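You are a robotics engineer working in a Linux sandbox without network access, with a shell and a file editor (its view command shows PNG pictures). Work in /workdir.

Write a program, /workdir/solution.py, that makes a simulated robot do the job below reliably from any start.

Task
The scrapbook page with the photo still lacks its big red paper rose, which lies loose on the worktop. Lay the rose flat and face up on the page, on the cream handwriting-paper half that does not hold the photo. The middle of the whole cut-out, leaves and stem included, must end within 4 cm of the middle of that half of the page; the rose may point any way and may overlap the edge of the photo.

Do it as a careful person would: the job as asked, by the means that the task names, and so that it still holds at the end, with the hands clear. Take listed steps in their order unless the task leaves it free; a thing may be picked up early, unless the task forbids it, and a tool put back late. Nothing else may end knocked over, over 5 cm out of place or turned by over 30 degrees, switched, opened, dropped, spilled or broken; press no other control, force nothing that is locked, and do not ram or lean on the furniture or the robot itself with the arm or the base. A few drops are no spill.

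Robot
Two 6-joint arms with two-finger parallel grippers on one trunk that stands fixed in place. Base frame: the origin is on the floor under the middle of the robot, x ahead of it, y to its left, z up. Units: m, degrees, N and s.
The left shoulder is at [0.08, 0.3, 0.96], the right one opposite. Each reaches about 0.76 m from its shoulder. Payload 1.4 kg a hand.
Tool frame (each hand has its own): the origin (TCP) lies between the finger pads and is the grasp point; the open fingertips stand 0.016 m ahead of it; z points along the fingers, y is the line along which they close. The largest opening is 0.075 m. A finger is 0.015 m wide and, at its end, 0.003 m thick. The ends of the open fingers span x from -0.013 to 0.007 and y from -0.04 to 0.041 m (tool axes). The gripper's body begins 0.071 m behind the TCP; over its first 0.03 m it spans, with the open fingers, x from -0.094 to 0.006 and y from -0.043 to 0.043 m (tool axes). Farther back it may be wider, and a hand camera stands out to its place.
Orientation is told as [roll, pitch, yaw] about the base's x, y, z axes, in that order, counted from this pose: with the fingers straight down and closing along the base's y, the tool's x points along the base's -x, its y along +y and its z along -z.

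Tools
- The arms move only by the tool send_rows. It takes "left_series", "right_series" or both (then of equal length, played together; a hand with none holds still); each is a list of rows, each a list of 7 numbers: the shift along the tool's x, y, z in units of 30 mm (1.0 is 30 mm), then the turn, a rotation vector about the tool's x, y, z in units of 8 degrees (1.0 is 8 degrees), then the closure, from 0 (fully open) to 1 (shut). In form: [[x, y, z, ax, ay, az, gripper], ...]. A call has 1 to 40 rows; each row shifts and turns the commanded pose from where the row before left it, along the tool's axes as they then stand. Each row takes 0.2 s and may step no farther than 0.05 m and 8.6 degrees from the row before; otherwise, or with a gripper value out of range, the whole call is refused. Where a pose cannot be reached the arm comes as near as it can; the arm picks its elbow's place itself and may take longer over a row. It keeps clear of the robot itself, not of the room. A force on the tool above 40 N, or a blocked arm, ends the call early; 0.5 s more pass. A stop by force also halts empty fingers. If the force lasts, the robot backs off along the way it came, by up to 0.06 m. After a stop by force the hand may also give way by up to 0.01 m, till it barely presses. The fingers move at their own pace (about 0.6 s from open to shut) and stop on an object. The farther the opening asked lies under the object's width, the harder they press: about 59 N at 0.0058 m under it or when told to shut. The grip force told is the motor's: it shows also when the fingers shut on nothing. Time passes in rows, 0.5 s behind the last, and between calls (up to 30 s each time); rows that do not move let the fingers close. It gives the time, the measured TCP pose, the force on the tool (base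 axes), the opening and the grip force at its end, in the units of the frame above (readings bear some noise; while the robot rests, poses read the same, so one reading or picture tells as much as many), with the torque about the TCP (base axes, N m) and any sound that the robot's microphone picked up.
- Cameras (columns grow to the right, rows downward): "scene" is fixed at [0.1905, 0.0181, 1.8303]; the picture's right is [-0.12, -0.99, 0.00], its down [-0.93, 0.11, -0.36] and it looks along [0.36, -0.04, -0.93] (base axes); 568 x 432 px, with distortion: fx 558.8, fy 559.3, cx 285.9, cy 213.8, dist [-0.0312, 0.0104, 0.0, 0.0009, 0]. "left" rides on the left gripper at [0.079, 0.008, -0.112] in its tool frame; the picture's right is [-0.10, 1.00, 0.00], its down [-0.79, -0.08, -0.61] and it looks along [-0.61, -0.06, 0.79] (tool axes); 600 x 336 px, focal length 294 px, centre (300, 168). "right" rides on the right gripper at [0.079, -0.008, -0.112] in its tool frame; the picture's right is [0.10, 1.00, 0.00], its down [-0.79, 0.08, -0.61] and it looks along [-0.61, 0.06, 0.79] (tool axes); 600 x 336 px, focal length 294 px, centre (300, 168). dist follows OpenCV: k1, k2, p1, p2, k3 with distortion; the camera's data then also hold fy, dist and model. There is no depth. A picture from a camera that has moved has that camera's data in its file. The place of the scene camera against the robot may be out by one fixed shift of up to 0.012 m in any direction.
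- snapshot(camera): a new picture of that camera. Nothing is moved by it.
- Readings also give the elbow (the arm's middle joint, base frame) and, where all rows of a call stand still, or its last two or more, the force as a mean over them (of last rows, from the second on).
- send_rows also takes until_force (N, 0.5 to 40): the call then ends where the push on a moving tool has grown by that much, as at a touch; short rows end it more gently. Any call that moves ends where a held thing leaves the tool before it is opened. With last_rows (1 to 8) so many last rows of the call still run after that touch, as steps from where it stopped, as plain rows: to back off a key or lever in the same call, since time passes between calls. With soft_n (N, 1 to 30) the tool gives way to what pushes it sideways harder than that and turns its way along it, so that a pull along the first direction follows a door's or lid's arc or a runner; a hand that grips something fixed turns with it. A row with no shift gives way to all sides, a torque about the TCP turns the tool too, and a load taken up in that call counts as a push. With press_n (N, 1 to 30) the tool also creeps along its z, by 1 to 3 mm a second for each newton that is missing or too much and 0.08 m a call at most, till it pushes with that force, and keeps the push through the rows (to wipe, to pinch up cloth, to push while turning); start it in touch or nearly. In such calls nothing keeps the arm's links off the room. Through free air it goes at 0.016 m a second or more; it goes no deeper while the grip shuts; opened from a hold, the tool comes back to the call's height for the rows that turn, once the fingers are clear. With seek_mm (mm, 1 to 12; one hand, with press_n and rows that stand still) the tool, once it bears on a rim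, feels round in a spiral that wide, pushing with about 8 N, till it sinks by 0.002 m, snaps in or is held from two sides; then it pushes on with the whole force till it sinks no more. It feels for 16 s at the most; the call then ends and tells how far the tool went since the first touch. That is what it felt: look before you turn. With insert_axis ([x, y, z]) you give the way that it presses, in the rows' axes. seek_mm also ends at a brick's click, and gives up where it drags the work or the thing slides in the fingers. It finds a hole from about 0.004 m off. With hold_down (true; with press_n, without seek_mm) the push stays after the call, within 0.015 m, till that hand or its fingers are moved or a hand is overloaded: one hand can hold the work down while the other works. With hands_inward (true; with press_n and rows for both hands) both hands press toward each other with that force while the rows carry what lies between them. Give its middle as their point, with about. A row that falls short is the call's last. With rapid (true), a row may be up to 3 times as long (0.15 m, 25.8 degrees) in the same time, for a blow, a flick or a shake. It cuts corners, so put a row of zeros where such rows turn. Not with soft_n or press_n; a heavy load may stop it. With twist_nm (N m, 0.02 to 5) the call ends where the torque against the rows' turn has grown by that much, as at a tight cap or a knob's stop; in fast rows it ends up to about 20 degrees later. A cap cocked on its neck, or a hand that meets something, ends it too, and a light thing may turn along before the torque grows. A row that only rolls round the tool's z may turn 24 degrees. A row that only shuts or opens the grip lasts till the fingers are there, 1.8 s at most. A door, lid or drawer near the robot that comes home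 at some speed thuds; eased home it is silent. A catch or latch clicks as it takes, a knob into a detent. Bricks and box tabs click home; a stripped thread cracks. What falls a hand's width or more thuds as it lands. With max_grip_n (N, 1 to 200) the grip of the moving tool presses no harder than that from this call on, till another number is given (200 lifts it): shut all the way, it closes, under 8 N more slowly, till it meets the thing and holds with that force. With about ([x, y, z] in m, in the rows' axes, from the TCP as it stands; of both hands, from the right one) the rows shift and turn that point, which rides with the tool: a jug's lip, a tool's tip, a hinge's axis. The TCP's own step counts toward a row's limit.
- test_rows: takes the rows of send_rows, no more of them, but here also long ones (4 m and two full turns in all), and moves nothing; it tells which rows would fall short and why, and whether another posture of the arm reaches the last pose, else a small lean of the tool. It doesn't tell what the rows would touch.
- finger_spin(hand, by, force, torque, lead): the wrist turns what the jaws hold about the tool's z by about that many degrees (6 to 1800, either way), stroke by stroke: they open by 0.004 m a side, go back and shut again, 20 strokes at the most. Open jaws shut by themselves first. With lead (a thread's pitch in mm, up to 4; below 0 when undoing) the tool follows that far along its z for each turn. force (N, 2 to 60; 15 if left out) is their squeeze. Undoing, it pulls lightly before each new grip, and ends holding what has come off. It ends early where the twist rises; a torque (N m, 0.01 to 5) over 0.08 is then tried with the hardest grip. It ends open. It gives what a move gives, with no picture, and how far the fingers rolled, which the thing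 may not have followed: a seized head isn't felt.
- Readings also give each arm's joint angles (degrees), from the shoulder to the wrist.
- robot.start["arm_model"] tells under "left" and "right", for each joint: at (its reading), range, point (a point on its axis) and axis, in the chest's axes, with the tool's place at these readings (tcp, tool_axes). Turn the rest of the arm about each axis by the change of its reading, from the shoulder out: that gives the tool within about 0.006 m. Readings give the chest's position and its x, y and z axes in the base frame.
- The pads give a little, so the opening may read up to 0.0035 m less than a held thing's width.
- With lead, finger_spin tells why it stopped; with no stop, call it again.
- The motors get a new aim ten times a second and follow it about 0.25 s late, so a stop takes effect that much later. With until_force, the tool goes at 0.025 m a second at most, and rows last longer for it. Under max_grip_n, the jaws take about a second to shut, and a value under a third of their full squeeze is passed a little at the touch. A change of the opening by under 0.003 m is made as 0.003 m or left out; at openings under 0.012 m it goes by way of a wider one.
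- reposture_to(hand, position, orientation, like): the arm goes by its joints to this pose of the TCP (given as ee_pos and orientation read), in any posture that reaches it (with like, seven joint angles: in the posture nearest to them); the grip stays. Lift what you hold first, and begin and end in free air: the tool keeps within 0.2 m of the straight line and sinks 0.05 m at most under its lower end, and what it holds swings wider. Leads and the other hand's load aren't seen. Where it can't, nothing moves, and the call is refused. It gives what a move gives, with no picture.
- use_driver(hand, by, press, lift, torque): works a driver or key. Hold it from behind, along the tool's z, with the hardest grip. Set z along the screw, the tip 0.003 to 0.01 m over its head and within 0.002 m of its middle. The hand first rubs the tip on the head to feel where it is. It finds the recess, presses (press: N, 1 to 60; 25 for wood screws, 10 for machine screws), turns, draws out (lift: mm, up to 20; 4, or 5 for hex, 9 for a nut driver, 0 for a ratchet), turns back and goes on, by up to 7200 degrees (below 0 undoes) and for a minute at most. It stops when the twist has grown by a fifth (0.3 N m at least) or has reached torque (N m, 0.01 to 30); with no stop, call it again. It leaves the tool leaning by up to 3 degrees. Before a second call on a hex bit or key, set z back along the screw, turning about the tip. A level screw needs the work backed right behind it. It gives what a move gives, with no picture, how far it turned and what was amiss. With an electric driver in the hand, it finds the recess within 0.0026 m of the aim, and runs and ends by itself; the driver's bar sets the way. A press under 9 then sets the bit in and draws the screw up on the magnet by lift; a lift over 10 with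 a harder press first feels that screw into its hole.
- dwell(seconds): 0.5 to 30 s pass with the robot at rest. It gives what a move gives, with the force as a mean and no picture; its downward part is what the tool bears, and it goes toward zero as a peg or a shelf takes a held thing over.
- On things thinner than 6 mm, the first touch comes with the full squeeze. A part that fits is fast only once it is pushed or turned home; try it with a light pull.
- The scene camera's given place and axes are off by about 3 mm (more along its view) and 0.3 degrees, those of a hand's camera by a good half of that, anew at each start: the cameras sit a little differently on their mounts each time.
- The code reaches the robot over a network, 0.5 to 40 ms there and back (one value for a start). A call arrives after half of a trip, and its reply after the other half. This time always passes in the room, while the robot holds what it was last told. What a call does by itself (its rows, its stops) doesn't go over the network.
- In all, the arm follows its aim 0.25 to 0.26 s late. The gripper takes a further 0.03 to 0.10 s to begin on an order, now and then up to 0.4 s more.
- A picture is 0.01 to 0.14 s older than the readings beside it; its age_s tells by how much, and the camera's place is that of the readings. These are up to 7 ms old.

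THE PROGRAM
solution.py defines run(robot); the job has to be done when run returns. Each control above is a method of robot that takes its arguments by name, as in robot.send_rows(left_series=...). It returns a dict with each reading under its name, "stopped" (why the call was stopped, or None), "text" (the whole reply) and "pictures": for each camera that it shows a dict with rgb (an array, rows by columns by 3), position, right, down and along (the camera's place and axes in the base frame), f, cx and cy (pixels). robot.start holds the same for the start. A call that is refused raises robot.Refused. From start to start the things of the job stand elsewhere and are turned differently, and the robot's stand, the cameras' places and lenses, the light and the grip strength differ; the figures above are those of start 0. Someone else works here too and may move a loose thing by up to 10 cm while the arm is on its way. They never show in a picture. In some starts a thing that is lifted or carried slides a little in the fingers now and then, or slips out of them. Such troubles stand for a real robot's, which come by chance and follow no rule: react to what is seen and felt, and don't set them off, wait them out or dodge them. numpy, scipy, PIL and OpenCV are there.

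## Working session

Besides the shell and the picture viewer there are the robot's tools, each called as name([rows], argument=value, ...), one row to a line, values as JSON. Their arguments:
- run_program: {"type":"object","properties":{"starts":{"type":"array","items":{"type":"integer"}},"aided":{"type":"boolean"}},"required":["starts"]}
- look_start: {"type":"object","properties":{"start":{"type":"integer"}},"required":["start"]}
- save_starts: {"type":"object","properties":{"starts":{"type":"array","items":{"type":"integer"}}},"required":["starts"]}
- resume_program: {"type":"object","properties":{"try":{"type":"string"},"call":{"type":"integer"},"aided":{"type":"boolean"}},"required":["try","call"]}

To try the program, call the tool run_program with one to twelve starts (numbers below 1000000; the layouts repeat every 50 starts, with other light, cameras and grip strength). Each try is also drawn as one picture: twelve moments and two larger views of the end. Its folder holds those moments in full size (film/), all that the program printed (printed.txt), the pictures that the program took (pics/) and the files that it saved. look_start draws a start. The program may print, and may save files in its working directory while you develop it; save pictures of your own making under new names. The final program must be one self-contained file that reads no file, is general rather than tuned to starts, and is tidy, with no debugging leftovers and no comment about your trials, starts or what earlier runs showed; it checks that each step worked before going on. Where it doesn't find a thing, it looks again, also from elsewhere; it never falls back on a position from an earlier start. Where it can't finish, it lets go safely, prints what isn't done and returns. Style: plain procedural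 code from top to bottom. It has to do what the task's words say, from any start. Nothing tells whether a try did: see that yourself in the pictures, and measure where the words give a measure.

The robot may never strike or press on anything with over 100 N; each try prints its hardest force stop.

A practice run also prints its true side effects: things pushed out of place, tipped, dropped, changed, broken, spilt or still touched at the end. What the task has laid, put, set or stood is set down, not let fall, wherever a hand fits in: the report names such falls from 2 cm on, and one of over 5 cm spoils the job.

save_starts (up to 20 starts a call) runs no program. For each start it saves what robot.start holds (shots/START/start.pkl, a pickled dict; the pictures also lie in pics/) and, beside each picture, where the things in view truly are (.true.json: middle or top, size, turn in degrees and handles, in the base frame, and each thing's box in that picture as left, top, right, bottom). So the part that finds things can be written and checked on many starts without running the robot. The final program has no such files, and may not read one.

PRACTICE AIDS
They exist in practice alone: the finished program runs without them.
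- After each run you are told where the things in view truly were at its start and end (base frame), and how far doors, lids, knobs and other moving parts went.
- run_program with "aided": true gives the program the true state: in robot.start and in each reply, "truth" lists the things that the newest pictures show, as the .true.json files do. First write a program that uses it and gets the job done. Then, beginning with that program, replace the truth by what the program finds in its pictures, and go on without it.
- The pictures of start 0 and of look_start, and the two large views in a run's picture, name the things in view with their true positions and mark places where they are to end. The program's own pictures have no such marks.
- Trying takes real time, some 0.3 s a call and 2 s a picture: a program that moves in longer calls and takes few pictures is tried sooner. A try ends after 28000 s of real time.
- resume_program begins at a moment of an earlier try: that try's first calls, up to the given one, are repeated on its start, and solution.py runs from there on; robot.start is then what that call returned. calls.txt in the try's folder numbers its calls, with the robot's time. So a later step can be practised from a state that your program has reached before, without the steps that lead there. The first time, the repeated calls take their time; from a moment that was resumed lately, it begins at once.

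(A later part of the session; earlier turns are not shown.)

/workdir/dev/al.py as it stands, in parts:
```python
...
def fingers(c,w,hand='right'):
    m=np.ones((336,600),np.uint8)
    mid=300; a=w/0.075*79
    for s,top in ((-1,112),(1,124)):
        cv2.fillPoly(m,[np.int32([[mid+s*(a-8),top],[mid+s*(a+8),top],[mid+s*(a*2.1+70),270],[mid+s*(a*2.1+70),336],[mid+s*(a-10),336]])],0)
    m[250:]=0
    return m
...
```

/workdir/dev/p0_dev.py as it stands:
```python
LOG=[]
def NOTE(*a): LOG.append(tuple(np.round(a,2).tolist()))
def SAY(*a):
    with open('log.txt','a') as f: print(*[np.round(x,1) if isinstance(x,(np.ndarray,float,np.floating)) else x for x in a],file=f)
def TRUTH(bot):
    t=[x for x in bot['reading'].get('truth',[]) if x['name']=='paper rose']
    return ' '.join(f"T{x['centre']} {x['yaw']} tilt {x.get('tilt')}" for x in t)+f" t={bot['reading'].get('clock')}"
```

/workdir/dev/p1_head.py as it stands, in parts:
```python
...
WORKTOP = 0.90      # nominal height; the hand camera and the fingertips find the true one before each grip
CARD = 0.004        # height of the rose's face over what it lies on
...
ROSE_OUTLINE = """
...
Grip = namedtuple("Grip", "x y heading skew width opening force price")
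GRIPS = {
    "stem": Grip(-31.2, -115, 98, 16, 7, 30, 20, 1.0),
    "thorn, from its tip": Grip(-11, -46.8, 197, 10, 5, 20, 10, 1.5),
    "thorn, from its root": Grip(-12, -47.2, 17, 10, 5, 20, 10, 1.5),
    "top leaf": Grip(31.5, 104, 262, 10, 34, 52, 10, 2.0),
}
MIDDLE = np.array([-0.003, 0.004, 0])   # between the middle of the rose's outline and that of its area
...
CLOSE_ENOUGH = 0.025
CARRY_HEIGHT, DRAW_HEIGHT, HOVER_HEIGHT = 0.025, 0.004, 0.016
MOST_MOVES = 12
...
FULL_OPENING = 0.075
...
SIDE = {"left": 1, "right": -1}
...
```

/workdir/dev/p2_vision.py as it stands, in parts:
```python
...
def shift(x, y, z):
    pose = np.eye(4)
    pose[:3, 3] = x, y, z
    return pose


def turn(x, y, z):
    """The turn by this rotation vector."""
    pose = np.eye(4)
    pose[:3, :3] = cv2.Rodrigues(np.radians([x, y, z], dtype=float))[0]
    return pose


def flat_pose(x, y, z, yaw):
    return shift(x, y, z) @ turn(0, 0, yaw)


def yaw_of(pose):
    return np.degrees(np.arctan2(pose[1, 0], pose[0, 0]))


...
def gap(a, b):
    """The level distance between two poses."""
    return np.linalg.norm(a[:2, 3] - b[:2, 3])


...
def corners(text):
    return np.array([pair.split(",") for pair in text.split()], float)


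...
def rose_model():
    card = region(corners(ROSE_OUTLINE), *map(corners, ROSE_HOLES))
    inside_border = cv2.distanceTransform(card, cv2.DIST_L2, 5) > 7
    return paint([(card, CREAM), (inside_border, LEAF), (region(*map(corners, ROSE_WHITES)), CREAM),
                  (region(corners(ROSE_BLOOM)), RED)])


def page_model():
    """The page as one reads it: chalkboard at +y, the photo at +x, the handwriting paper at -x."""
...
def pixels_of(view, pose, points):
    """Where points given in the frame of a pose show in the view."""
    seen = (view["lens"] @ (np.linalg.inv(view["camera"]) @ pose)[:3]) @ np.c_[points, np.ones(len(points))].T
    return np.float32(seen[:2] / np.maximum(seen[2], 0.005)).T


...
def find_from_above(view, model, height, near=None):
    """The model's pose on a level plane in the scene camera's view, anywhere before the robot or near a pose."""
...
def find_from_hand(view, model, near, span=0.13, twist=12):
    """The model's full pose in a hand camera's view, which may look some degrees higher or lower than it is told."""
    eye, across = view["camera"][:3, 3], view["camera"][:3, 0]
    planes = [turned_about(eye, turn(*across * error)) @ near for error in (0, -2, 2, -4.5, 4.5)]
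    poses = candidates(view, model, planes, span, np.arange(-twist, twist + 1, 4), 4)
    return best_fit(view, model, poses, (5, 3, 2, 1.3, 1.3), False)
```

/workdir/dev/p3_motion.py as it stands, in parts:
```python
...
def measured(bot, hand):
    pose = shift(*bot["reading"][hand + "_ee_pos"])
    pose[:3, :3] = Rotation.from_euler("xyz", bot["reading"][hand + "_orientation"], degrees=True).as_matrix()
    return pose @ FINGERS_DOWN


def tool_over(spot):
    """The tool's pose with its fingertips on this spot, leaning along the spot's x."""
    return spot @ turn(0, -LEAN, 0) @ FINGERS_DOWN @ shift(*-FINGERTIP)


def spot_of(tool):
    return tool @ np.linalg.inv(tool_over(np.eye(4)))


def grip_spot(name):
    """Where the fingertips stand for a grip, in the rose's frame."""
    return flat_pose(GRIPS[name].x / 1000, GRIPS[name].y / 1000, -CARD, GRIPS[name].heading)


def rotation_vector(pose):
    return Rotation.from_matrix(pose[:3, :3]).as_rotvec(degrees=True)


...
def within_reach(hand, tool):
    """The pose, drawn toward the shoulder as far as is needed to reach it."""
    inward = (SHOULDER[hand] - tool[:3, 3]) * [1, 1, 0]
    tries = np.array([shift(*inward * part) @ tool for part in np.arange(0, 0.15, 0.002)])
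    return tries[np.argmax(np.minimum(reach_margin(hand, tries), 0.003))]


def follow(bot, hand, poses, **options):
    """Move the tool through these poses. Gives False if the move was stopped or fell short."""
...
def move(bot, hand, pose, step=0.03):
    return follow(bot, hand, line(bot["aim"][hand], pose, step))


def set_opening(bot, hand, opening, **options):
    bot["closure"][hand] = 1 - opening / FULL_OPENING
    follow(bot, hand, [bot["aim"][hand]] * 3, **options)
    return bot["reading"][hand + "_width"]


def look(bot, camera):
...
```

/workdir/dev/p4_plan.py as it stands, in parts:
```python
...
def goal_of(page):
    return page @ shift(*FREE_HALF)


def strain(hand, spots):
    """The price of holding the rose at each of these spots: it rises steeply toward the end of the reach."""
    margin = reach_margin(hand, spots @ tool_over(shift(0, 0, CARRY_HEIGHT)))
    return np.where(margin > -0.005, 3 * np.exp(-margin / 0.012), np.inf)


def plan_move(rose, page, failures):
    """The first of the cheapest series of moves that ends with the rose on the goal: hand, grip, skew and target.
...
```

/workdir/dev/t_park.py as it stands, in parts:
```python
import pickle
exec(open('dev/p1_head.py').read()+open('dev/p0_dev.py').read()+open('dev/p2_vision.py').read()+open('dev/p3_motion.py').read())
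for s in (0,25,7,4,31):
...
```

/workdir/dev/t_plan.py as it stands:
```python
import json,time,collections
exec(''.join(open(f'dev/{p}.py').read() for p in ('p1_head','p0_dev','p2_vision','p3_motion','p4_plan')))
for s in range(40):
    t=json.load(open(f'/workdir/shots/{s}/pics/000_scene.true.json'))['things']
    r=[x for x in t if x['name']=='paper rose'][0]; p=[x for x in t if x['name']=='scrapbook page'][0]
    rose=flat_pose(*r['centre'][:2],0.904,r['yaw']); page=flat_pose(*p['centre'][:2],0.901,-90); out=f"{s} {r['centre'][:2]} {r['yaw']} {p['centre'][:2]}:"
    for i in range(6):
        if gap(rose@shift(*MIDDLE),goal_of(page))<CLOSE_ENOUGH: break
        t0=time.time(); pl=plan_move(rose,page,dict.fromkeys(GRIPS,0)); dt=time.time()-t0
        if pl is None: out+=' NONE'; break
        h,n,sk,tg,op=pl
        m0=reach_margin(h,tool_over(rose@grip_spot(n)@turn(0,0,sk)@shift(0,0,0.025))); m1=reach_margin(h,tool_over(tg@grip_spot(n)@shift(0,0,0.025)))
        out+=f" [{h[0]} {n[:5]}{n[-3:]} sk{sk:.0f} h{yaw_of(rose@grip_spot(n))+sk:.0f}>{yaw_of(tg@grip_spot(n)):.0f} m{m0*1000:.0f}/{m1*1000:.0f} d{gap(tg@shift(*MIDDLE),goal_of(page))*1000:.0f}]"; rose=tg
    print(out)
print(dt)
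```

```bash
cd /workdir; export OMP_NUM_THREADS=1 OPENBLAS_NUM_THREADS=1
python3 - <<'E'
s=open('dev/p1_head.py').read()
s=s.replace('''    "top leaf": Grip(31.5, 104, 262, 10, 34, 52, 10, 2.0),
''','''    "top leaf": Grip(31.5, 105, 258, 8, 34, 50, 10, 2.0),
    "top leaf, from the left": Grip(30, 102, 288, 8, 37, 54, 10, 2.5),
    "top leaf, from the right": Grip(31, 104, 230, 8, 32, 46, 10, 2.5),
''')
open('dev/p1_head.py','w').write(s)
E
cat > dev/p5_job.py <<'E'


# ---------------------------------------------------------------- the steps of the job

def park(bot, hand, place=0):
    """Lift the hand straight up and take it out of the scene camera's way."""
    aim = bot["aim"][hand]
    move(bot, hand, shift(0, 0, max(0, WORKTOP + 0.07 - aim[2, 3])) @ aim, 0.02)
    x, y, heading = ((0.36, 0.52, 30), (0.2, 0.68, 70))[place]
    move(bot, hand, tool_over(flat_pose(x, y * SIDE[hand], WORKTOP + 0.1, heading * SIDE[hand])), 0.04)


def hide_rose(view, rose):
    cv2.fillPoly(view["usable"], [np.int32(pixels_of(view, rose, np.c_[corners(ROSE_OUTLINE) / 1000,
                                                                        np.zeros(len(corners(ROSE_OUTLINE)))]))], 0)


def survey(bot):
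    """The poses of the rose and the page, each None if it isn't found."""
    LOG.clear()  # DEV
    view = look(bot, "scene")
    rose = find_from_above(view, bot["rose"], WORKTOP + CARD)
    if rose is not None:
        hide_rose(view, rose)
    page = find_from_above(view, bot["page"], WORKTOP + 0.001)
    SAY("survey", *[None if p is None else np.r_[p[:2, 3] * 1000, yaw_of(p)] for p in (rose, page)], LOG, TRUTH(bot))  # DEV
    return rose, page


def offset(bot, hand, spot):
    """Where the fingertips are, in the frame of a spot."""
    return (np.linalg.inv(spot) @ spot_of(measured(bot, hand)))[:3, 3]


def approach(bot, hand, rose, place):
    """Come down to just over a place on the rose, following the rose till it lies still. Gives its pose, or None."""
    low = False
    for _ in range(8):
        spot = rose @ place
        hover = shift(0, 0, HOVER_HEIGHT) if low else shift(-0.03, 0, 0.06)
        if not move(bot, hand, tool_over(spot @ hover), 0.015 if low else 0.035):
            return None
        LOG.clear()  # DEV
        seen = find_from_hand(look(bot, hand), bot["rose"], rose)
        if seen is None: SAY("   not seen", low, LOG, TRUTH(bot))  # DEV
        if seen is None and low:
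            low = False
            continue
        if seen is None or not np.isfinite(strain(hand, seen @ place)):
            return None
        change = np.linalg.norm((seen @ place - spot)[:3, 3])
        SAY("   low" if low else "   high", "chg", change * 1000, "tip", offset(bot, hand, seen @ place) * 1000, "tilt", rotation_vector(seen @ turn(0, 0, -yaw_of(seen)))[:2], LOG, TRUTH(bot))  # DEV
        rose = seen
        if low and change < 0.006:
            return rose
        low = change < 0.035
    return None


def touch_down(bot, hand, spot, known_height):
    """Lower the fingertips onto a spot in small steps, till they sink no more or are down at its known height."""
    heights = []
    trace = []  # DEV
    for _ in range(20):
        x, y, z = offset(bot, hand, spot)
        trace.append(np.round(np.r_[x, y, z, (np.linalg.inv(spot) @ spot_of(bot["aim"][hand]))[2, 3]] * 1000, 1).tolist())  # DEV
        heights.append(z)
        if len(heights) > 2 and (heights[-3] - z < 0.0015 and (heights[0] - z > 0.004 or len(heights) > 7)
                                 or known_height and heights[-2] < 0.001):
            break
        gain = 0.5 if z > CARD + 0.001 else 0
        if not move(bot, hand, shift(*spot[:3, :3] @ [-gain * x, -gain * y, -0.0035]) @ bot["aim"][hand]):
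            break
    SAY("   down", trace[0], "..", *trace[-5:], bot["reading"][hand + "_ft_force"])  # DEV


def take_hold(bot, hand, rose, name, skew):
    """Pinch the rose at one of the grips. Gives whether it is held."""
    grip, place = GRIPS[name], grip_spot(name) @ turn(0, 0, skew)
    bot["closure"][hand] = 1 - grip.opening / 1000 / FULL_OPENING
    rose = approach(bot, hand, rose, place)
    if rose is None:
        return False
    bot["tilt"] = rose  # DEV
    touch_down(bot, hand, rose @ place, True)
    width = 1000 * set_opening(bot, hand, 0, max_grip_n=grip.force)
    SAY("   closed", width, offset(bot, hand, rose @ place) * 1000)  # DEV
    return 0.5 * grip.width < width < grip.width + 5


def still_held(bot, hand, name):
    return 1000 * bot["reading"][hand + "_width"] > 0.5 * GRIPS[name].width


def bring(bot, hand, name, target, onto_page):
    """Carry or draw the held rose to the target and set it down. Gives whether it stayed in the fingers."""
    place = grip_spot(name)
    spot = spot_of(measured(bot, hand))
    level = flat_pose(*spot[:3, 3], yaw_of(spot))
    tilt = np.linalg.inv(level) @ spot
    height = CARRY_HEIGHT if name == "stem" else DRAW_HEIGHT
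    raised = shift(0, 0, height) @ turn(0, -2 if name == "stem" else 0, 0) @ tilt
    start = level @ np.linalg.inv(place)
    way = (target - start)[:3, 3] * [1, 1, 0]
    swing = yaw_of(target @ place) - yaw_of(level)
    move(bot, hand, tool_over(level @ raised), 0.008)
    rise = height - offset(bot, hand, level)[2]
    SAY("   lifted", offset(bot, hand, level) * 1000)  # DEV
    parts = np.linspace(0, 1, int(max(np.linalg.norm(way) / 0.015, abs(swing) / 3.5)) + 3)[1:]
    roses = [shift(*way * (1 - (1 - part) ** 1.5)) @ start @ turn(0, 0, swing * part) for part in parts]
    if not follow(bot, hand, [tool_over(rose @ place @ raised) for rose in roses]) or not still_held(bot, hand, name):
        SAY("   lost", bot["reading"][hand + "_width"] * 1000, TRUTH(bot))  # DEV
        return False
    spot = roses[-1] @ place
    SAY("   brought", bot["reading"][hand + "_width"] * 1000, offset(bot, hand, spot) * 1000)  # DEV
    if onto_page:
        LOG.clear()  # DEV
        seen = find_from_above(look(bot, "scene"), bot["rose"], WORKTOP + CARD + offset(bot, hand, spot)[2], target)
        if seen is not None:
            error = ((target - seen) @ np.r_[MIDDLE, 1])[:3] + offset(bot, hand, spot) @ spot[:3, :3].T
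            SAY("   over goal", error * 1000, LOG, TRUTH(bot))  # DEV
            spot = shift(error[0], error[1], 0) @ spot
    spot = shift(*(within_reach(hand, tool_over(spot @ raised)) - tool_over(spot @ raised))[:3, 3]) @ spot
    move(bot, hand, tool_over(spot @ shift(0, 0, height) @ tilt), 0.012)
    touch_down(bot, hand, spot, False)
    return still_held(bot, hand, name)


def let_go(bot, hand, name):
    set_opening(bot, hand, GRIPS[name].opening / 1000, max_grip_n=200)
    park(bot, hand)


def run(robot):
    bot = {"robot": robot, "reading": robot.start, "closure": dict.fromkeys(SIDE, 0.0),
           "rose": rose_model(), "page": page_model()}
    bot["aim"] = {hand: measured(bot, hand) for hand in SIDE}
    for hand in SIDE:
        park(bot, hand)
    failures = dict.fromkeys(GRIPS, 0)
    for _ in range(MOST_MOVES):
        rose, page = survey(bot)
        if rose is None or page is None:
            print("Not done: not found.")
            return
        if gap(rose @ shift(*MIDDLE), goal_of(page)) < CLOSE_ENOUGH:
            SAY("DONE", gap(rose @ shift(*MIDDLE), goal_of(page)) * 1000)  # DEV
            print("The rose lies on the page.")
            return
        plan = plan_move(rose, page, failures)
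        if plan is None:
            print("Not done: out of reach.")
            return
        hand, name, skew, target, onto_page = plan
        SAY("DO", hand, name, skew, "heading", yaw_of(rose @ grip_spot(name)), "to", target[:2, 3] * 1000, yaw_of(target), onto_page)  # DEV
        if not (take_hold(bot, hand, rose, name, skew) and bring(bot, hand, name, target, onto_page)):
            failures[name] += 1
            SAY("   FAILED")  # DEV
        let_go(bot, hand, name)
    print("Not done.")
E
cat > dev/build.sh <<'E'
cd /workdir; cat dev/p1_head.py dev/p0_dev.py dev/p2_vision.py dev/p3_motion.py dev/p4_plan.py dev/p5_job.py ${1:+dev/$1} > solution.py; python3 -m py_compile solution.py && echo built
E
sh dev/build.sh; python3 dev/t_plan.py | grep -E "^(31|37|18|22) "
```

```text
built
18 [0.59, -0.318] 83.0 [0.62, 0.05]: [r top leaf sk0 h-19>48 m105/74 d428] [r thorntip sk0 h-13>57 m61/65 d428] [r stemtem sk0 h-42>48 m72/38 d0]
22 [0.58, -0.26] 52.0 [0.57, 0.1]: [r top leaf sk0 h-50>43 m48/92 d468] [r thorntip sk0 h-18>62 m96/94 d388] [l stemtem sk0 h-37>-32 m47/113 d0]
31 [0.634, -0.413] 24.0 [0.62, 0.0]: [r top left sk4 h-44>63 m24/47 d388] [r thorntip sk0 h-28>57 m41/63 d388] [r stemtem sk0 h-42>43 m75/64 d0]
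37 [0.618, -0.366] 37.0 [0.62, 0.05]: [r top left sk0 h-35>63 m66/50 d428] [r thorntip sk0 h-28>57 m39/65 d428] [r stemtem sk0 h-42>48 m72/38 d0]
```

run_program(starts=[0,14,5,18], aided=true)

```text
start 0: the program ran to its end; ended at 46 s after 35 calls; force stops 0; side effects: none; picture: runs/011_start0/film.png
truly, at the start (base frame, m): paper rose middle [0.621, -0.231, 0.903], turned -83.0 degrees; scrapbook page middle [0.57, 0.1, 0.9], turned -90.0 degrees; park photo middle [0.522, 0.058, 0.901], turned -90.0 degrees; foam square middle [0.683, 0.369, 0.901], turned -90.0 degrees; foam square middle [0.683, 0.381, 0.901], turned -90.0 degrees; foam square middle [0.683, 0.393, 0.901], turned -90.0 degrees; foam square middle [0.695, 0.331, 0.901], turned -90.0 degrees; foam square middle [0.683, 0.406, 0.901], turned -90.0 degrees; foam square middle [0.695, 0.344, 0.901], turned -90.0 degrees; top middle drawer unit drawer middle [0.627, 0.1, 0.779], slid to 0.0 (shut 0.0, open 0.475); foam square middle [0.695, 0.356, 0.901], turned -90.0 degrees; top right drawer unit drawer middle [0.627, -0.5, 0.779], slid to 0.0 (shut 0.0, open 0.475); foam square middle [0.695, 0.369, 0.901], turned -90.0 degrees; foam square middle [0.695, 0.381, 0.901], turned -90.0 degrees; foam square middle [0.695, 0.393, 0.901], turned -90.0 degrees; foam square middle [0.708, 0.307, 0.901], turned -90.0 degrees
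truly, at the end (base frame, m): paper rose middle [0.569, 0.174, 0.903], turned -48.0 degrees; scrapbook page middle [0.57, 0.1, 0.9], turned -90.0 degrees; foam square middle [0.683, 0.406, 0.901], turned -90.0 degrees; top right drawer unit drawer middle [0.627, -0.5, 0.779], slid to 0.0 (shut 0.0, open 0.475); foam square middle [0.683, 0.393, 0.901], turned -90.0 degrees; foam square middle [0.683, 0.381, 0.901], turned -90.0 degrees; foam square middle [0.695, 0.406, 0.901], turned -90.0 degrees; foam square middle [0.683, 0.369, 0.901], turned -90.0 degrees; foam square middle [0.695, 0.393, 0.901], turned -90.0 degrees; foam square middle [0.695, 0.381, 0.901], turned -90.0 degrees; foam square middle [0.708, 0.406, 0.901], turned -90.0 degrees; foam square middle [0.695, 0.369, 0.901], turned -90.0 degrees; foam square middle [0.708, 0.393, 0.901], turned -90.0 degrees; foam square middle [0.695, 0.356, 0.901], turned -90.0 degrees; foam square middle [0.708, 0.381, 0.901], turned -90.0 degrees; foam square middle [0.695, 0.344, 0.901], turned -90.0 degrees
truly, parts that move: top middle drawer unit drawer slides from 0 (shut) to 475 (open) mm: 0 at the start, 0 to 0 on the way, 0 at the end; top right drawer unit drawer slides from 0 (shut) to 475 (open) mm: 0 at the start, 0 to 0 on the way, 0 at the end; second middle drawer unit drawer slides from 0 (shut) to 475 (open) mm: 0 at the start, 0 to 0 on the way, 0 at the end
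The rose lies on the page.

start 14: the program ran to its end; ended at 84 s after 72 calls; force stops 0; side effects: none; picture: runs/011_start14/film.png
truly, at the start (base frame, m): paper rose middle [0.646, -0.218, 0.903], turned -107.0 degrees; scrapbook page middle [0.62, 0.1, 0.9], turned -90.0 degrees; park photo middle [0.572, 0.058, 0.901], turned -90.0 degrees; foam square middle [0.733, 0.369, 0.901], turned -90.0 degrees; foam square middle [0.733, 0.381, 0.901], turned -90.0 degrees; foam square middle [0.733, 0.393, 0.901], turned -90.0 degrees; foam square middle [0.745, 0.331, 0.901], turned -90.0 degrees; foam square middle [0.745, 0.344, 0.901], turned -90.0 degrees; foam square middle [0.733, 0.406, 0.901], turned -90.0 degrees; foam square middle [0.745, 0.356, 0.901], turned -90.0 degrees; foam square middle [0.745, 0.369, 0.901], turned -90.0 degrees; top right drawer unit drawer middle [0.677, -0.5, 0.779], slid to 0.0 (shut 0.0, open 0.475); foam square middle [0.745, 0.381, 0.901], turned -90.0 degrees; foam square middle [0.745, 0.393, 0.901], turned -90.0 degrees; foam square middle [0.758, 0.307, 0.901], turned -90.0 degrees; foam square middle [0.758, 0.319, 0.901], turned -90.0 degrees
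truly, at the end (base frame, m): paper rose middle [0.622, 0.173, 0.904], turned -124.0 degrees; scrapbook page middle [0.62, 0.1, 0.9], turned -90.0 degrees; top right drawer unit drawer middle [0.677, -0.5, 0.779], slid to 0.0 (shut 0.0, open 0.475); foam square middle [0.733, 0.406, 0.901], turned -90.0 degrees; foam square middle [0.733, 0.393, 0.901], turned -90.0 degrees; foam square middle [0.733, 0.381, 0.901], turned -90.0 degrees; foam square middle [0.733, 0.369, 0.901], turned -90.0 degrees; foam square middle [0.745, 0.393, 0.901], turned -90.0 degrees; foam square middle [0.745, 0.381, 0.901], turned -90.0 degrees; foam square middle [0.745, 0.369, 0.901], turned -90.0 degrees; foam square middle [0.758, 0.406, 0.901], turned -90.0 degrees; foam square middle [0.758, 0.393, 0.901], turned -90.0 degrees; top left drawer unit drawer middle [0.677, 0.7, 0.779], slid to 0.0 (shut 0.0, open 0.475); foam square middle [0.745, 0.356, 0.901], turned -90.0 degrees; foam square middle [0.758, 0.381, 0.901], turned -90.0 degrees; foam square middle [0.745, 0.344, 0.901], turned -90.0 degrees
truly, parts that move: top right drawer unit drawer slides from 0 (shut) to 475 (open) mm: 0 at the start, 0 to 0 on the way, 0 at the end; second right drawer unit drawer slides from 0 (shut) to 475 (open) mm: 0 at the start, 0 to 0 on the way, 0 at the end; top left drawer unit drawer slides from 0 (shut) to 475 (open) mm: 0 at the start, 0 to 0 on the way, 0 at the end; top middle drawer unit drawer slides from 0 (shut) to 475 (open) mm: 0 at the start, 0 to 0 on the way, 0 at the end; second middle drawer unit drawer slides from 0 (shut) to 475 (open) mm: 0 at the start, 0 to 0 on the way, 0 at the end
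The rose lies on the page.

start 5: the program ran to its end; ended at 79 s after 61 calls; force stops 0; side effects: none; picture: runs/011_start5/film.png
truly, at the start (base frame, m): paper rose middle [0.564, -0.319, 0.903], turned 33.0 degrees; scrapbook page middle [0.57, 0.05, 0.9], turned -90.0 degrees; park photo middle [0.522, 0.008, 0.901], turned -90.0 degrees; foam square middle [0.683, 0.319, 0.901], turned -90.0 degrees; foam square middle [0.683, 0.331, 0.901], turned -90.0 degrees; foam square middle [0.683, 0.343, 0.901], turned -90.0 degrees; foam square middle [0.683, 0.356, 0.901], turned -90.0 degrees; foam square middle [0.695, 0.294, 0.901], turned -90.0 degrees; foam square middle [0.695, 0.306, 0.901], turned -90.0 degrees; foam square middle [0.695, 0.281, 0.901], turned -90.0 degrees; foam square middle [0.695, 0.319, 0.901], turned -90.0 degrees; foam square middle [0.695, 0.331, 0.901], turned -90.0 degrees; foam square middle [0.695, 0.343, 0.901], turned -90.0 degrees; foam square middle [0.695, 0.356, 0.901], turned -90.0 degrees; foam square middle [0.708, 0.294, 0.901], turned -90.0 degrees; foam square middle [0.708, 0.306, 0.901], turned -90.0 degrees
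truly, at the end (base frame, m): paper rose middle [0.566, 0.131, 0.903], turned -58.0 degrees; scrapbook page middle [0.566, 0.053, 0.9], turned -90.0 degrees; top right drawer unit drawer middle [0.627, -0.55, 0.779], slid to 0.0 (shut 0.0, open 0.475); foam square middle [0.683, 0.356, 0.901], turned -90.0 degrees; top left drawer unit drawer middle [0.627, 0.65, 0.779], slid to 0.0 (shut 0.0, open 0.475); foam square middle [0.683, 0.343, 0.901], turned -90.0 degrees; foam square middle [0.695, 0.356, 0.901], turned -90.0 degrees; foam square middle [0.683, 0.331, 0.901], turned -90.0 degrees; foam square middle [0.695, 0.343, 0.901], turned -90.0 degrees; foam square middle [0.683, 0.319, 0.901], turned -90.0 degrees; foam square middle [0.695, 0.331, 0.901], turned -90.0 degrees; foam square middle [0.708, 0.356, 0.901], turned -90.0 degrees; foam square middle [0.708, 0.343, 0.901], turned -90.0 degrees; foam square middle [0.695, 0.319, 0.901], turned -90.0 degrees; foam square middle [0.708, 0.331, 0.901], turned -90.0 degrees; foam square middle [0.72, 0.356, 0.901], turned -90.0 degrees
truly, parts that move: top left drawer unit drawer slides from 0 (shut) to 475 (open) mm: 0 at the start, 0 to 0 on the way, 0 at the end; top right drawer unit drawer slides from 0 (shut) to 475 (open) mm: 0 at the start, 0 to 0 on the way, 0 at the end; second right drawer unit drawer slides from 0 (shut) to 475 (open) mm: 0 at the start, 0 to 0 on the way, 0 at the end; top middle drawer unit drawer slides from 0 (shut) to 475 (open) mm: 0 at the start, 0 to 0 on the way, 0 at the end
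Not done: not found.

start 18: the program ran to its end; ended at 157 s after 118 calls; force stops 0; side effects: none; picture: runs/011_start18/film.png
truly, at the start (base frame, m): paper rose middle [0.59, -0.318, 0.903], turned 83.0 degrees; scrapbook page middle [0.62, 0.05, 0.9], turned -90.0 degrees; park photo middle [0.572, 0.008, 0.901], turned -90.0 degrees; foam square middle [0.733, 0.319, 0.901], turned -90.0 degrees; foam square middle [0.733, 0.331, 0.901], turned -90.0 degrees; foam square middle [0.733, 0.343, 0.901], turned -90.0 degrees; foam square middle [0.733, 0.356, 0.901], turned -90.0 degrees; foam square middle [0.745, 0.294, 0.901], turned -90.0 degrees; foam square middle [0.745, 0.306, 0.901], turned -90.0 degrees; foam square middle [0.745, 0.281, 0.901], turned -90.0 degrees; foam square middle [0.745, 0.319, 0.901], turned -90.0 degrees; foam square middle [0.745, 0.331, 0.901], turned -90.0 degrees; foam square middle [0.745, 0.343, 0.901], turned -90.0 degrees; foam square middle [0.745, 0.356, 0.901], turned -90.0 degrees; foam square middle [0.758, 0.294, 0.901], turned -90.0 degrees; foam square middle [0.758, 0.306, 0.901], turned -90.0 degrees
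truly, at the end (base frame, m): paper rose middle [0.626, 0.122, 0.903], turned -53.0 degrees; scrapbook page middle [0.623, 0.048, 0.9], turned -90.0 degrees; top right drawer unit drawer middle [0.677, -0.55, 0.779], slid to 0.0 (shut 0.0, open 0.475); top left drawer unit drawer middle [0.677, 0.65, 0.779], slid to 0.0 (shut 0.0, open 0.475); foam square middle [0.733, 0.356, 0.901], turned -90.0 degrees; foam square middle [0.733, 0.343, 0.901], turned -90.0 degrees; foam square middle [0.733, 0.331, 0.901], turned -90.0 degrees; foam square middle [0.745, 0.356, 0.901], turned -90.0 degrees
truly, parts that move: top right drawer unit drawer slides from 0 (shut) to 475 (open) mm: 0 at the start, 0 to 0 on the way, 0 at the end; top left drawer unit drawer slides from 0 (shut) to 475 (open) mm: 0 at the start, 0 to 0 on the way, 0 at the end; top middle drawer unit drawer slides from 0 (shut) to 475 (open) mm: 0 at the start, 0 to 0 on the way, 0 at the end; second middle drawer unit drawer slides from 0 (shut) to 475 (open) mm: 0 at the start, 0 to 0 on the way, 0 at the end
The rose lies on the page.
```

```bash
cd /workdir; for s in 0 14 5 18; do echo == $s; cat runs/011_start$s/log.txt | cut -c1-330; done
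```

```text
== 0
survey [ 615.  -223.8  -83.1] [562.5 104.7 -89.7] [(0.79, 1.0), (0.63, 1.0)] T[0.621, -0.231, 0.903] -83.0 tilt 0 t=7.9
DO right stem 0 heading 14.9 to [561.4 175.8] -45.0 True
   high chg 14.3 tip [-42.8  10.1  67.3] tilt [-2.2  1. ] [(0.8, 0.93)] T[0.621, -0.231, 0.903] -83.0 tilt 0 t=12.0
   low chg 1.9 tip [-6.2  2.8 16.6] tilt [-2.2  0.8] [(0.78, 0.65)] T[0.621, -0.231, 0.903] -83.0 tilt 0 t=14.0
   down [-6.2, 2.8, 16.6, 15.4] .. [2.2, 0.8, 8.6, 4.9] [4.7, -0.5, 8.3, 1.4] [1.6, 0.1, 1.8, -2.1] [1.6, -0.1, 1.5, -5.6] [1.7, -0.1, 1.4, -9.1] [2.6, 1.2, 7.0]
   closed 6.7 [3.7 0.9 1.4]
   lifted [-2.2  0.7 16.8]
   brought 6.7 [-1.5 -1.1 28. ]
   over goal [10.5  5.1  1. ] [(0.53, 1.0), (0.18, 1.0)] T[0.558, 0.164, 0.931] -48.0 tilt 2 t=30.2
   down [0.5, 1.6, 28.8, 25.0] .. [0.6, -0.4, 13.3, 4.0] [1.9, 0.1, 10.3, 0.5] [2.3, -0.5, 5.9, -3.0] [2.4, -0.3, 4.8, -6.5] [2.6, -0.2, 4.7, -10.0] [2.7, 3.7, 4.7]
survey [561.6 178.9 -48. ] [562.8 105.1 -89.7] [(0.63, 1.0), (0.6, 0.8)] T[0.569, 0.174, 0.903] -48.0 tilt 0 t=45.9
DONE 2.7
== 14
survey [ 652.6 -213.7 -106.9] [627.1  99.8 -90.2] [(0.75, 1.0), (0.67, 1.0)] T[0.646, -0.218, 0.903] -107.0 tilt 0 t=7.8
DO right stem 0 heading -8.9 to [571.3 126.4] -65.0 True
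   high chg 6.7 tip [-29.9  -3.   55.9] tilt [-0.2 -2.8] [(0.77, 0.77)] T[0.646, -0.218, 0.903] -107.0 tilt 0 t=12.4
   low chg 73.9 tip [ 70.8 -17.2  22.6] tilt [-0.1 -2.7] [(0.66, 0.83)] T[0.583, -0.183, 0.903] -106.0 tilt 0 t=14.2
   high chg 8.3 tip [-26.6  -3.9  54.2] tilt [ 0.3 -2.4] [(0.76, 0.86)] T[0.583, -0.183, 0.903] -106.0 tilt 0 t=16.0
   low chg 3.4 tip [-3.7  1.6 19.1] tilt [ 0.1 -2.3] [(0.72, 0.69)] T[0.583, -0.183, 0.903] -106.0 tilt 0 t=17.8
   down [-3.7, 1.6, 19.1, 18.1] .. [0.7, -0.7, 6.5, 0.6] [0.1, -0.8, 3.5, -2.9] [1.2, 0.1, 2.3, -6.4] [1.5, 0.2, 1.9, -9.9] [1.6, 0.2, 1.7, -13.4] [-2.0, 0.3, 6.8]
   closed 6.6 [4.3 0.8 1.9]
   lifted [-1.4 -0.7 18.7]
   brought 6.6 [-2.   1.8 26.5]
   over goal [-3.3 23.2  1. ] [(0.58, 1.0)] T[0.563, 0.106, 0.925] -68.0 tilt 1 t=33.9
   down [-0.4, -0.9, 27.9, 25.0] .. [0.8, 0.7, 13.7, 7.5] [0.6, -0.2, 9.5, 4.0] [1.0, 0.7, 6.7, 0.5] [2.4, 0.1, 4.8, -3.0] [4.3, 2.0, 5.2, -6.5] [2.5, 3.5, 3.1]
survey [576.1 129.2 -68.1] [627.   99.9 -90.2] [(0.64, 1.0), (0.67, 0.8)] T[0.569, 0.129, 0.904] -69.0 tilt 0 t=48.1
DO left stem 0 heading 29.9 to [622.2 175.3] -120.0 True
   high chg 7.9 tip [-30.7  -5.5  62.3] tilt [-1.1  0.7] [(0.64, 0.77)] T[0.569, 0.129, 0.904] -69.0 tilt 0 t=52.8
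   low chg 2.4 tip [-2.9 -0.4 20.4] tilt [-1.   0.7] [(0.41, 0.58), (0.28, 0.92), (0.15, 0.88), (0.62, 0.56)] T[0.569, 0.129, 0.904] -69.0 tilt 0 t=54.6
   down [-2.9, -0.4, 20.4, 15.8] .. [-0.6, 0.9, 11.9, 5.3] [-0.4, -0.2, 8.1, 1.8] [0.1, -0.0, 4.7, -1.7] [0.6, -0.8, 0.6, -5.2] [0.7, -0.9, 0.3, -8.7] [1.0, -2.7, 5.1]
   closed 6.5 [ 1.5 -0.5  0.4]
   lifted [-1.8  0.2 16.2]
   brought 6.5 [-1.2 -1.5 27.1]
   over goal [3.  3.7 1. ] [(0.6, 1.0), (0.1, 1.0), (0.23, 1.0)] T[0.611, 0.17, 0.934] -123.0 tilt 3 t=69.0
   down [-0.9, -3.9, 26.3, 25.0] .. [0.8, 0.7, 3.5, -3.0] [1.9, 1.0, 1.0, -6.5] [2.9, 1.1, -1.0, -10.0] [4.6, 2.1, -1.1, -13.5] [6.6, 2.8, -1.1, -17.0] [-0.1, 1.3, 3.3]
survey [ 628.7  173.7 -124.3] [627.1 100.3 -90.1] [(0.16, 1.0), (0.19, 1.0), (0.2, 1.0), (0.6, 1.0), (0.63, 0.81)] T[0.622, 0.173, 0.904] -124.0 tilt 0 t=83.7
DONE 6.9
== 5
survey [ 562.3 -323.1   33.2] [568.1  43.9 -90. ] [(0.84, 1.0), (0.7, 1.0)] T[0.564, -0.319, 0.903] 33.0 tilt 0 t=7.9
DO right thorn, from its root 0 heading 50.2 to [ 566.  -310.7] -60.0 False
   high chg 11.0 tip [-43.1   2.   64.9] tilt [-2.2 -3.3] [(0.71, 0.91)] T[0.564, -0.319, 0.903] 33.0 tilt 0 t=13.0
   low chg 1.3 tip [-0.7  1.1 21.7] tilt [-2.1 -3.4] [(0.65, 0.92)] T[0.564, -0.319, 0.903] 33.0 tilt 0 t=15.1
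   down [-0.7, 1.1, 21.7, 16.1] .. [1.1, -0.6, 13.0, 5.6] [1.0, -0.7, 10.3, 2.1] [1.0, -1.1, 6.8, -1.4] [0.2, 0.7, 0.2, -4.9] [0.3, 0.6, 0.1, -8.4] [4.8, -2.4, 3.9]
   closed 4.0 [0.4 0.1 0.1]
   lifted [-0.  0.  5.]
   brought 4.0 [-0.7 -1.   5.6]
   down [-0.7, -1.0, 5.6, 4.0] .. [0.2, 0.5, 2.8, -3.0] [-0.0, 0.4, -0.2, -6.5] [1.2, 1.5, -2.7, -10.0] [2.7, 1.4, -2.6, -13.5] [4.8, 3.3, -2.9, -17.0] [2.0, 0.5, 4.7]
survey [ 575.1 -317.1  -65.4] [568.1  43.9 -90. ] [(0.84, 1.0), (0.7, 1.0)] T[0.578, -0.314, 0.903] -65.0 tilt 0 t=40.3
DO right stem 0 heading 32.6 to [567. 115.] -50.0 True
   high chg 10.6 tip [-42.9   0.   61.4] tilt [-3.5 -2.4] [(0.81, 0.72)] T[0.578, -0.314, 0.903] -65.0 tilt 0 t=44.5
   low chg 1.8 tip [-1.4  1.6 21. ] tilt [-3.6 -2.5] [(0.79, 0.7)] T[0.578, -0.314, 0.903] -65.0 tilt 0 t=46.5
   down [-1.4, 1.6, 21.0, 15.6] .. [0.6, 0.2, 10.7, 5.1] [0.5, 0.3, 7.4, 1.6] [0.2, 0.5, 2.8, -1.9] [0.5, 0.0, 0.4, -5.4] [0.6, -0.0, 0.3, -8.9] [0.8, -1.3, 5.9]
   closed 6.7 [2.  0.1 0.5]
   lifted [-1.1  2.1 18.5]
   brought 6.7 [-3.  -0.2 26.7]
   over goal [ 1.1 27.8  1. ] [(0.61, 1.0)] T[0.563, 0.091, 0.933] -58.0 tilt 3 t=62.9
   down [-2.1, 1.0, 28.1, 25.0] .. [-0.4, 0.7, 7.1, 0.5] [0.3, 0.1, 5.6, -3.0] [1.5, 0.5, 3.7, -6.5] [3.5, -0.2, 3.2, -10.0] [6.2, -0.7, 3.1, -13.5] [1.4, 1.8, 4.3]
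survey None [564.2  47.  -90.3] [(0.28, 1.0), (0.25, 1.0), (0.14, 1.0), (0.2, 1.0), (0.21, 1.0), (0.54, 1.0), (0.11, 1.0), (0.13, 1.0), (0.1, 1.0), (0.05, 1.0)] T[0.566, 0.131, 0.903] -58.0 tilt 0 t=78.8
== 18
survey [ 598.8 -312.8   83.3] [628.5  53.7 -90. ] [(0.76, 1.0), (0.65, 1.0)] T[0.59, -0.318, 0.903] 83.0 tilt 0 t=7.7
DO right top leaf 0 heading -18.7 to [ 587.5 -291.4] 155.0 False
   high chg 66.2 tip [-80.6 -42.8  51.4] tilt [-0.2 -2.6] [(0.75, 0.83)] T[0.657, -0.299, 0.903] 81.0 tilt 0 t=11.6
   high chg 2.6 tip [-30.2  -1.7  65. ] tilt [-0.1 -2.6] [(0.78, 0.84)] T[0.657, -0.299, 0.903] 81.0 tilt 0 t=13.2
   low chg 3.8 tip [-2.1  2.3 18.8] tilt [-0.1 -2.7] [(0.71, 0.62)] T[0.657, -0.299, 0.903] 81.0 tilt 0 t=15.0
   down [-2.1, 2.3, 18.8, 17.3] .. [0.8, 0.1, 9.2, 3.3] [0.0, -0.1, 5.9, -0.2] [0.4, -0.1, 4.2, -3.7] [-0.1, -0.3, -0.3, -7.2] [0.7, 0.1, -1.2, -10.7] [-0.9, 0.6, 4.1]
   closed 0.0 [ 1.3 -1.  -1.2]
   FAILED
survey [ 695.7 -305.3   81.6] [628.5  53.7 -90. ] [(0.76, 1.0), (0.65, 1.0)] T[0.687, -0.31, 0.903] 81.0 tilt 0 t=30.4
DO right top leaf, from the left 0 heading 9.6 to [ 589.2 -291.4] 135.0 False
   high chg 11.0 tip [-20.9   0.9  56.5] tilt [-0.5 -3. ] [(0.76, 0.97)] T[0.687, -0.31, 0.903] 81.0 tilt 0 t=34.5
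   low chg 1.8 tip [ 3.3 -2.5 23.7] tilt [-0.4 -3. ] [(0.73, 0.9)] T[0.687, -0.31, 0.903] 81.0 tilt 0 t=36.1
   down [3.3, -2.5, 23.7, 16.5] .. [-0.5, 0.6, 6.1, -1.0] [0.4, 0.2, 3.3, -4.5] [1.1, 0.4, 1.7, -8.0] [2.5, 0.3, 1.5, -11.5] [4.4, -0.0, 1.2, -15.0] [0.3, 0.6, 4.7]
   closed 37.8 [ 4.8 -0.7  0.2]
   lifted [-1.5 -0.7  4.6]
   lost 0.0 T[0.699, -0.304, 0.903] 85.0 tilt 0 t=54.8
   FAILED
survey [ 708.3 -299.7   84.9] [628.5  53.7 -90. ] [(0.76, 1.0), (0.65, 1.0)] T[0.699, -0.304, 0.903] 85.0 tilt 0 t=61.2
DO right top leaf, from the right 4.0 heading -45.1 to [ 586.6 -291.7] 165.0 False
   high chg 8.7 tip [-24.7   6.5  59.2] tilt [-0.2 -2.5] [(0.77, 0.89)] T[0.699, -0.304, 0.903] 85.0 tilt 0 t=65.4
   low chg 3.8 tip [ 0.6  4.4 12.2] tilt [-0.4 -2.4] [(0.76, 0.77)] T[0.699, -0.304, 0.903] 85.0 tilt 0 t=67.3
   down [0.6, 4.4, 12.2, 15.4] .. [0.6, 4.4, 12.2, 15.4] [-0.2, 1.3, 6.1, 11.9] [0.1, 0.9, 2.8, 8.4] [1.2, 1.2, 0.5, 4.9] [0.7, 1.6, -0.8, 1.4] [6.7, 3.0, 2.4]
   closed 29.8 [ 1.   0.5 -0.9]
   lifted [-0.9  0.3 -0. ]
   brought 29.8 [-0.1  1.1  5.8]
   down [-0.0, 1.0, 5.8, 4.0] .. [0.7, 0.0, 5.8, 0.5] [0.6, -1.0, 4.6, -3.0] [0.8, -1.1, -0.8, -6.5] [1.9, -2.3, -1.2, -10.0] [2.9, -3.4, -1.2, -13.5] [1.7, -0.7, 4.3]
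survey [ 609.4 -288.1  159.9] [628.5  53.7 -90. ] [(0.78, 1.0), (0.65, 1.0)] T[0.6, -0.293, 0.903] 160.0 tilt 0 t=88.9
DO right thorn, from its tip 0 heading -3.1 to [ 583.6 -295.2] -140.0 False
   high chg 11.1 tip [-22.    4.8  57.3] tilt [-0.2 -2.8] [(0.73, 0.63)] T[0.6, -0.293, 0.903] 160.0 tilt 0 t=93.2
   low chg 2.1 tip [ 2.1  2.8 24.7] tilt [-0.2 -2.7] [(0.67, 0.61)] T[0.6, -0.293, 0.903] 160.0 tilt 0 t=94.9
   down [2.1, 2.8, 24.7, 16.2] .. [0.4, 1.0, 7.1, -1.3] [0.1, -0.3, 3.0, -4.8] [0.2, 0.1, 1.3, -8.3] [1.3, -0.0, -0.6, -11.8] [1.6, -0.2, -0.9, -15.3] [1.3, 0.3, 4.4]
   closed 4.2 [ 2.3  0.9 -0.9]
   lifted [-0.9  0.2  1.6]
   brought 4.2 [-0.   1.1  5.7]
   down [-0.1, 1.1, 5.6, 4.0] .. [0.9, -1.2, 4.2, -3.0] [1.2, -1.7, -0.3, -6.5] [1.0, -1.8, -3.3, -10.0] [2.8, -2.4, -3.6, -13.5] [4.1, -4.0, -3.6, -17.0] [2.8, 0.3, 3.9]
survey [ 591.  -292.4 -145.2] [628.5  53.7 -90. ] [(0.78, 1.0), (0.65, 1.0)] T[0.582, -0.298, 0.903] -145.0 tilt 0 t=122.0
DO right stem 0 heading -47.2 to [627.3 124.8] -50.0 True
   high chg 8.2 tip [-23.3   5.9  60. ] tilt [ 0.6 -2.2] [(0.79, 0.9)] T[0.582, -0.298, 0.903] -145.0 tilt 0 t=126.7
   low chg 3.0 tip [-2.6  4.3 10.8] tilt [ 0.3 -2.1] [(0.78, 0.63)] T[0.582, -0.298, 0.903] -145.0 tilt 0 t=128.5
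   down [-2.6, 4.3, 10.8, 15.5] .. [-1.6, 2.2, 6.5, 12.0] [-0.6, 0.6, 4.7, 8.5] [-0.5, 0.4, 1.1, 5.0] [-0.0, 1.1, -0.4, 1.5] [-0.0, 1.2, -0.8, -2.0] [4.8, 4.2, 3.1]
   closed 6.7 [ 0.1 -0.9 -0.7]
   lifted [-1.  -0.5 17.5]
   brought 6.5 [ 0.8  1.  30.2]
   over goal [-10.5  11.6   1. ] [(0.2, 1.0), (0.54, 1.0), (0.54, 1.0)] T[0.629, 0.113, 0.925] -53.0 tilt 3 t=143.2
   down [1.1, -0.5, 30.0, 25.0] .. [1.4, 0.1, 16.3, 11.0] [1.1, -0.1, 9.1, 7.5] [1.2, -0.2, 6.8, 4.0] [3.3, -0.5, 7.0, 0.5] [3.6, -0.2, 6.9, -3.0] [5.2, 4.0, 3.7]
survey [634.  126.4 -52.5] [631.7  51.9 -89.9] [(0.67, 1.0), (0.63, 0.79)] T[0.626, 0.122, 0.903] -53.0 tilt 0 t=157.4
DONE 5.0
```

View /workdir/runs/011_start5/film.png

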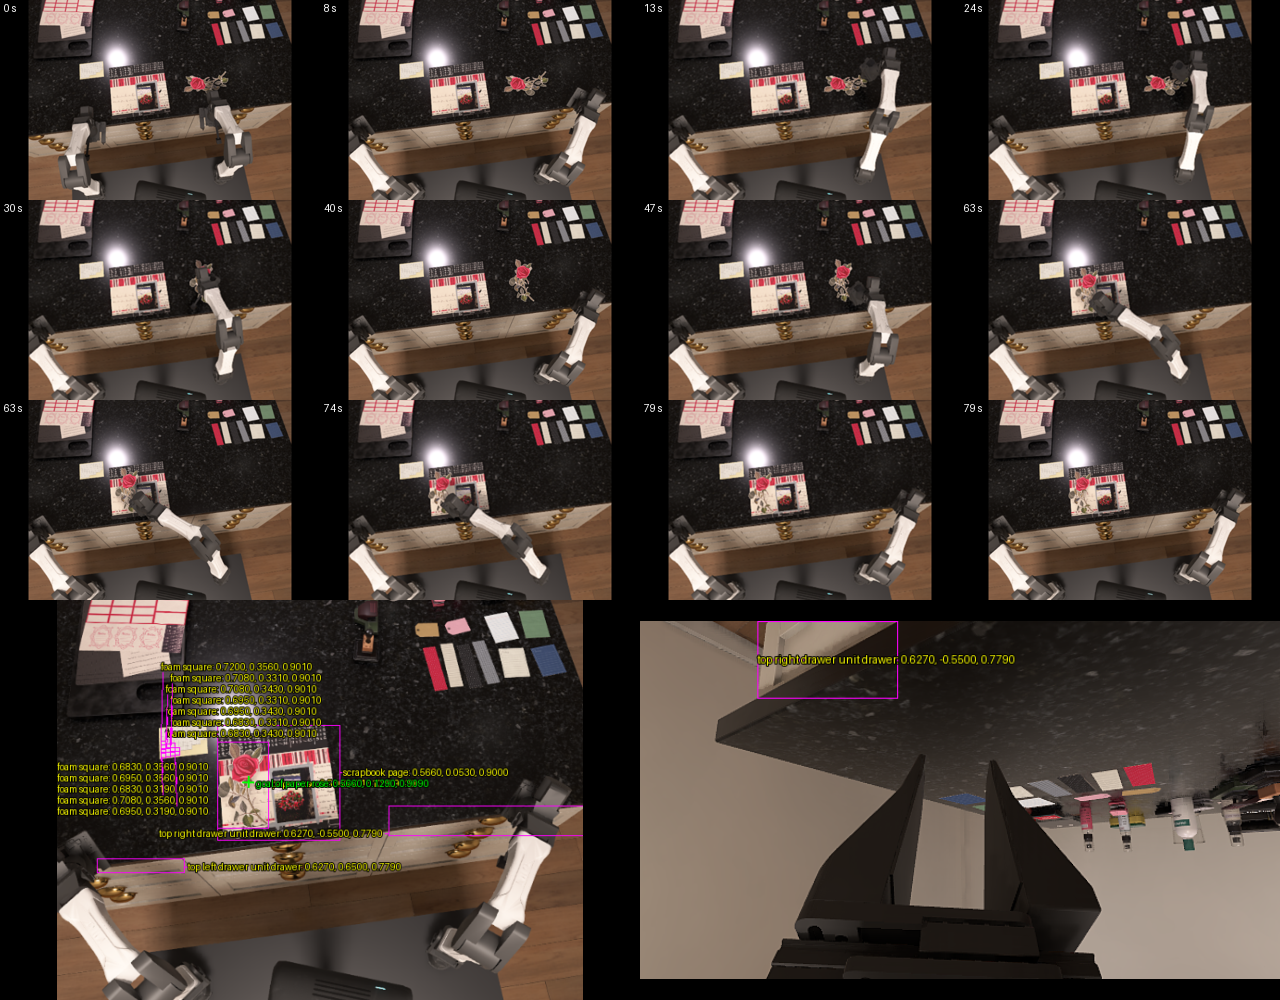

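```bash
cd /workdir; cat > dev/ex4.py <<'E'

GRIPS.update({'neck10':Grip(28.5,93,258,0,22,43,10,1),'neck6':Grip(28.5,93,258,0,22,43,6,1),'neck20':Grip(28.5,93,258,0,22,43,20,1),
 'par6':Grip(31,103,230,0,30,46,6,1),'par20':Grip(31,103,230,0,30,46,20,1),'neckL10':Grip(28,90,280,0,22,50,10,1)})
def run(robot):
    bot = {"robot": robot, "reading": robot.start, "closure": dict.fromkeys(SIDE, 0.0),
           "rose": rose_model(), "page": page_model()}
    bot["aim"] = {hand: measured(bot, hand) for hand in SIDE}
    hand='right'; park(bot,hand)
    rose,page=survey(bot)
    for i,name in enumerate(['neck10','par6','neck6','par20','neckL10','neck20']):
        rose=flat_pose(*rose[:2,3],0.904,yaw_of(rose))
        SAY('DO',name,yaw_of(rose@grip_spot(name)))
        target=page@flat_pose(0.35,-0.02 if i%2 else 0.02,0.003,0); target=flat_pose(*target[:3,3],115 if yaw_of(rose)<90 else 65)
        take_hold(bot,hand,rose,name,0)
        LOG.clear(); r=find_from_hand(look(bot,hand),bot['rose'],spot_of(measured(bot,hand))@np.linalg.inv(grip_spot(name)),0.05,24)
        if r is not None:
            D=np.linalg.inv(r)@spot_of(measured(bot,hand)); SAY('   in rose',D[:3,3]*1000,yaw_of(D)%360,TRUTH(bot))
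        ok=bot['reading']['right_width']>0.008 and bring(bot,hand,name,target,False)
        SAY('RESULT',name,ok,bot['reading']['right_width']*1000)
        let_go(bot,hand,name)
        rose=find_from_above(look(bot,'scene'),bot['rose'],0.904); SAY('   after',TRUTH(bot),'target',target[:2,3]*1000,yaw_of(target))
E
sh dev/build.sh ex4.py
```

```text
built
```

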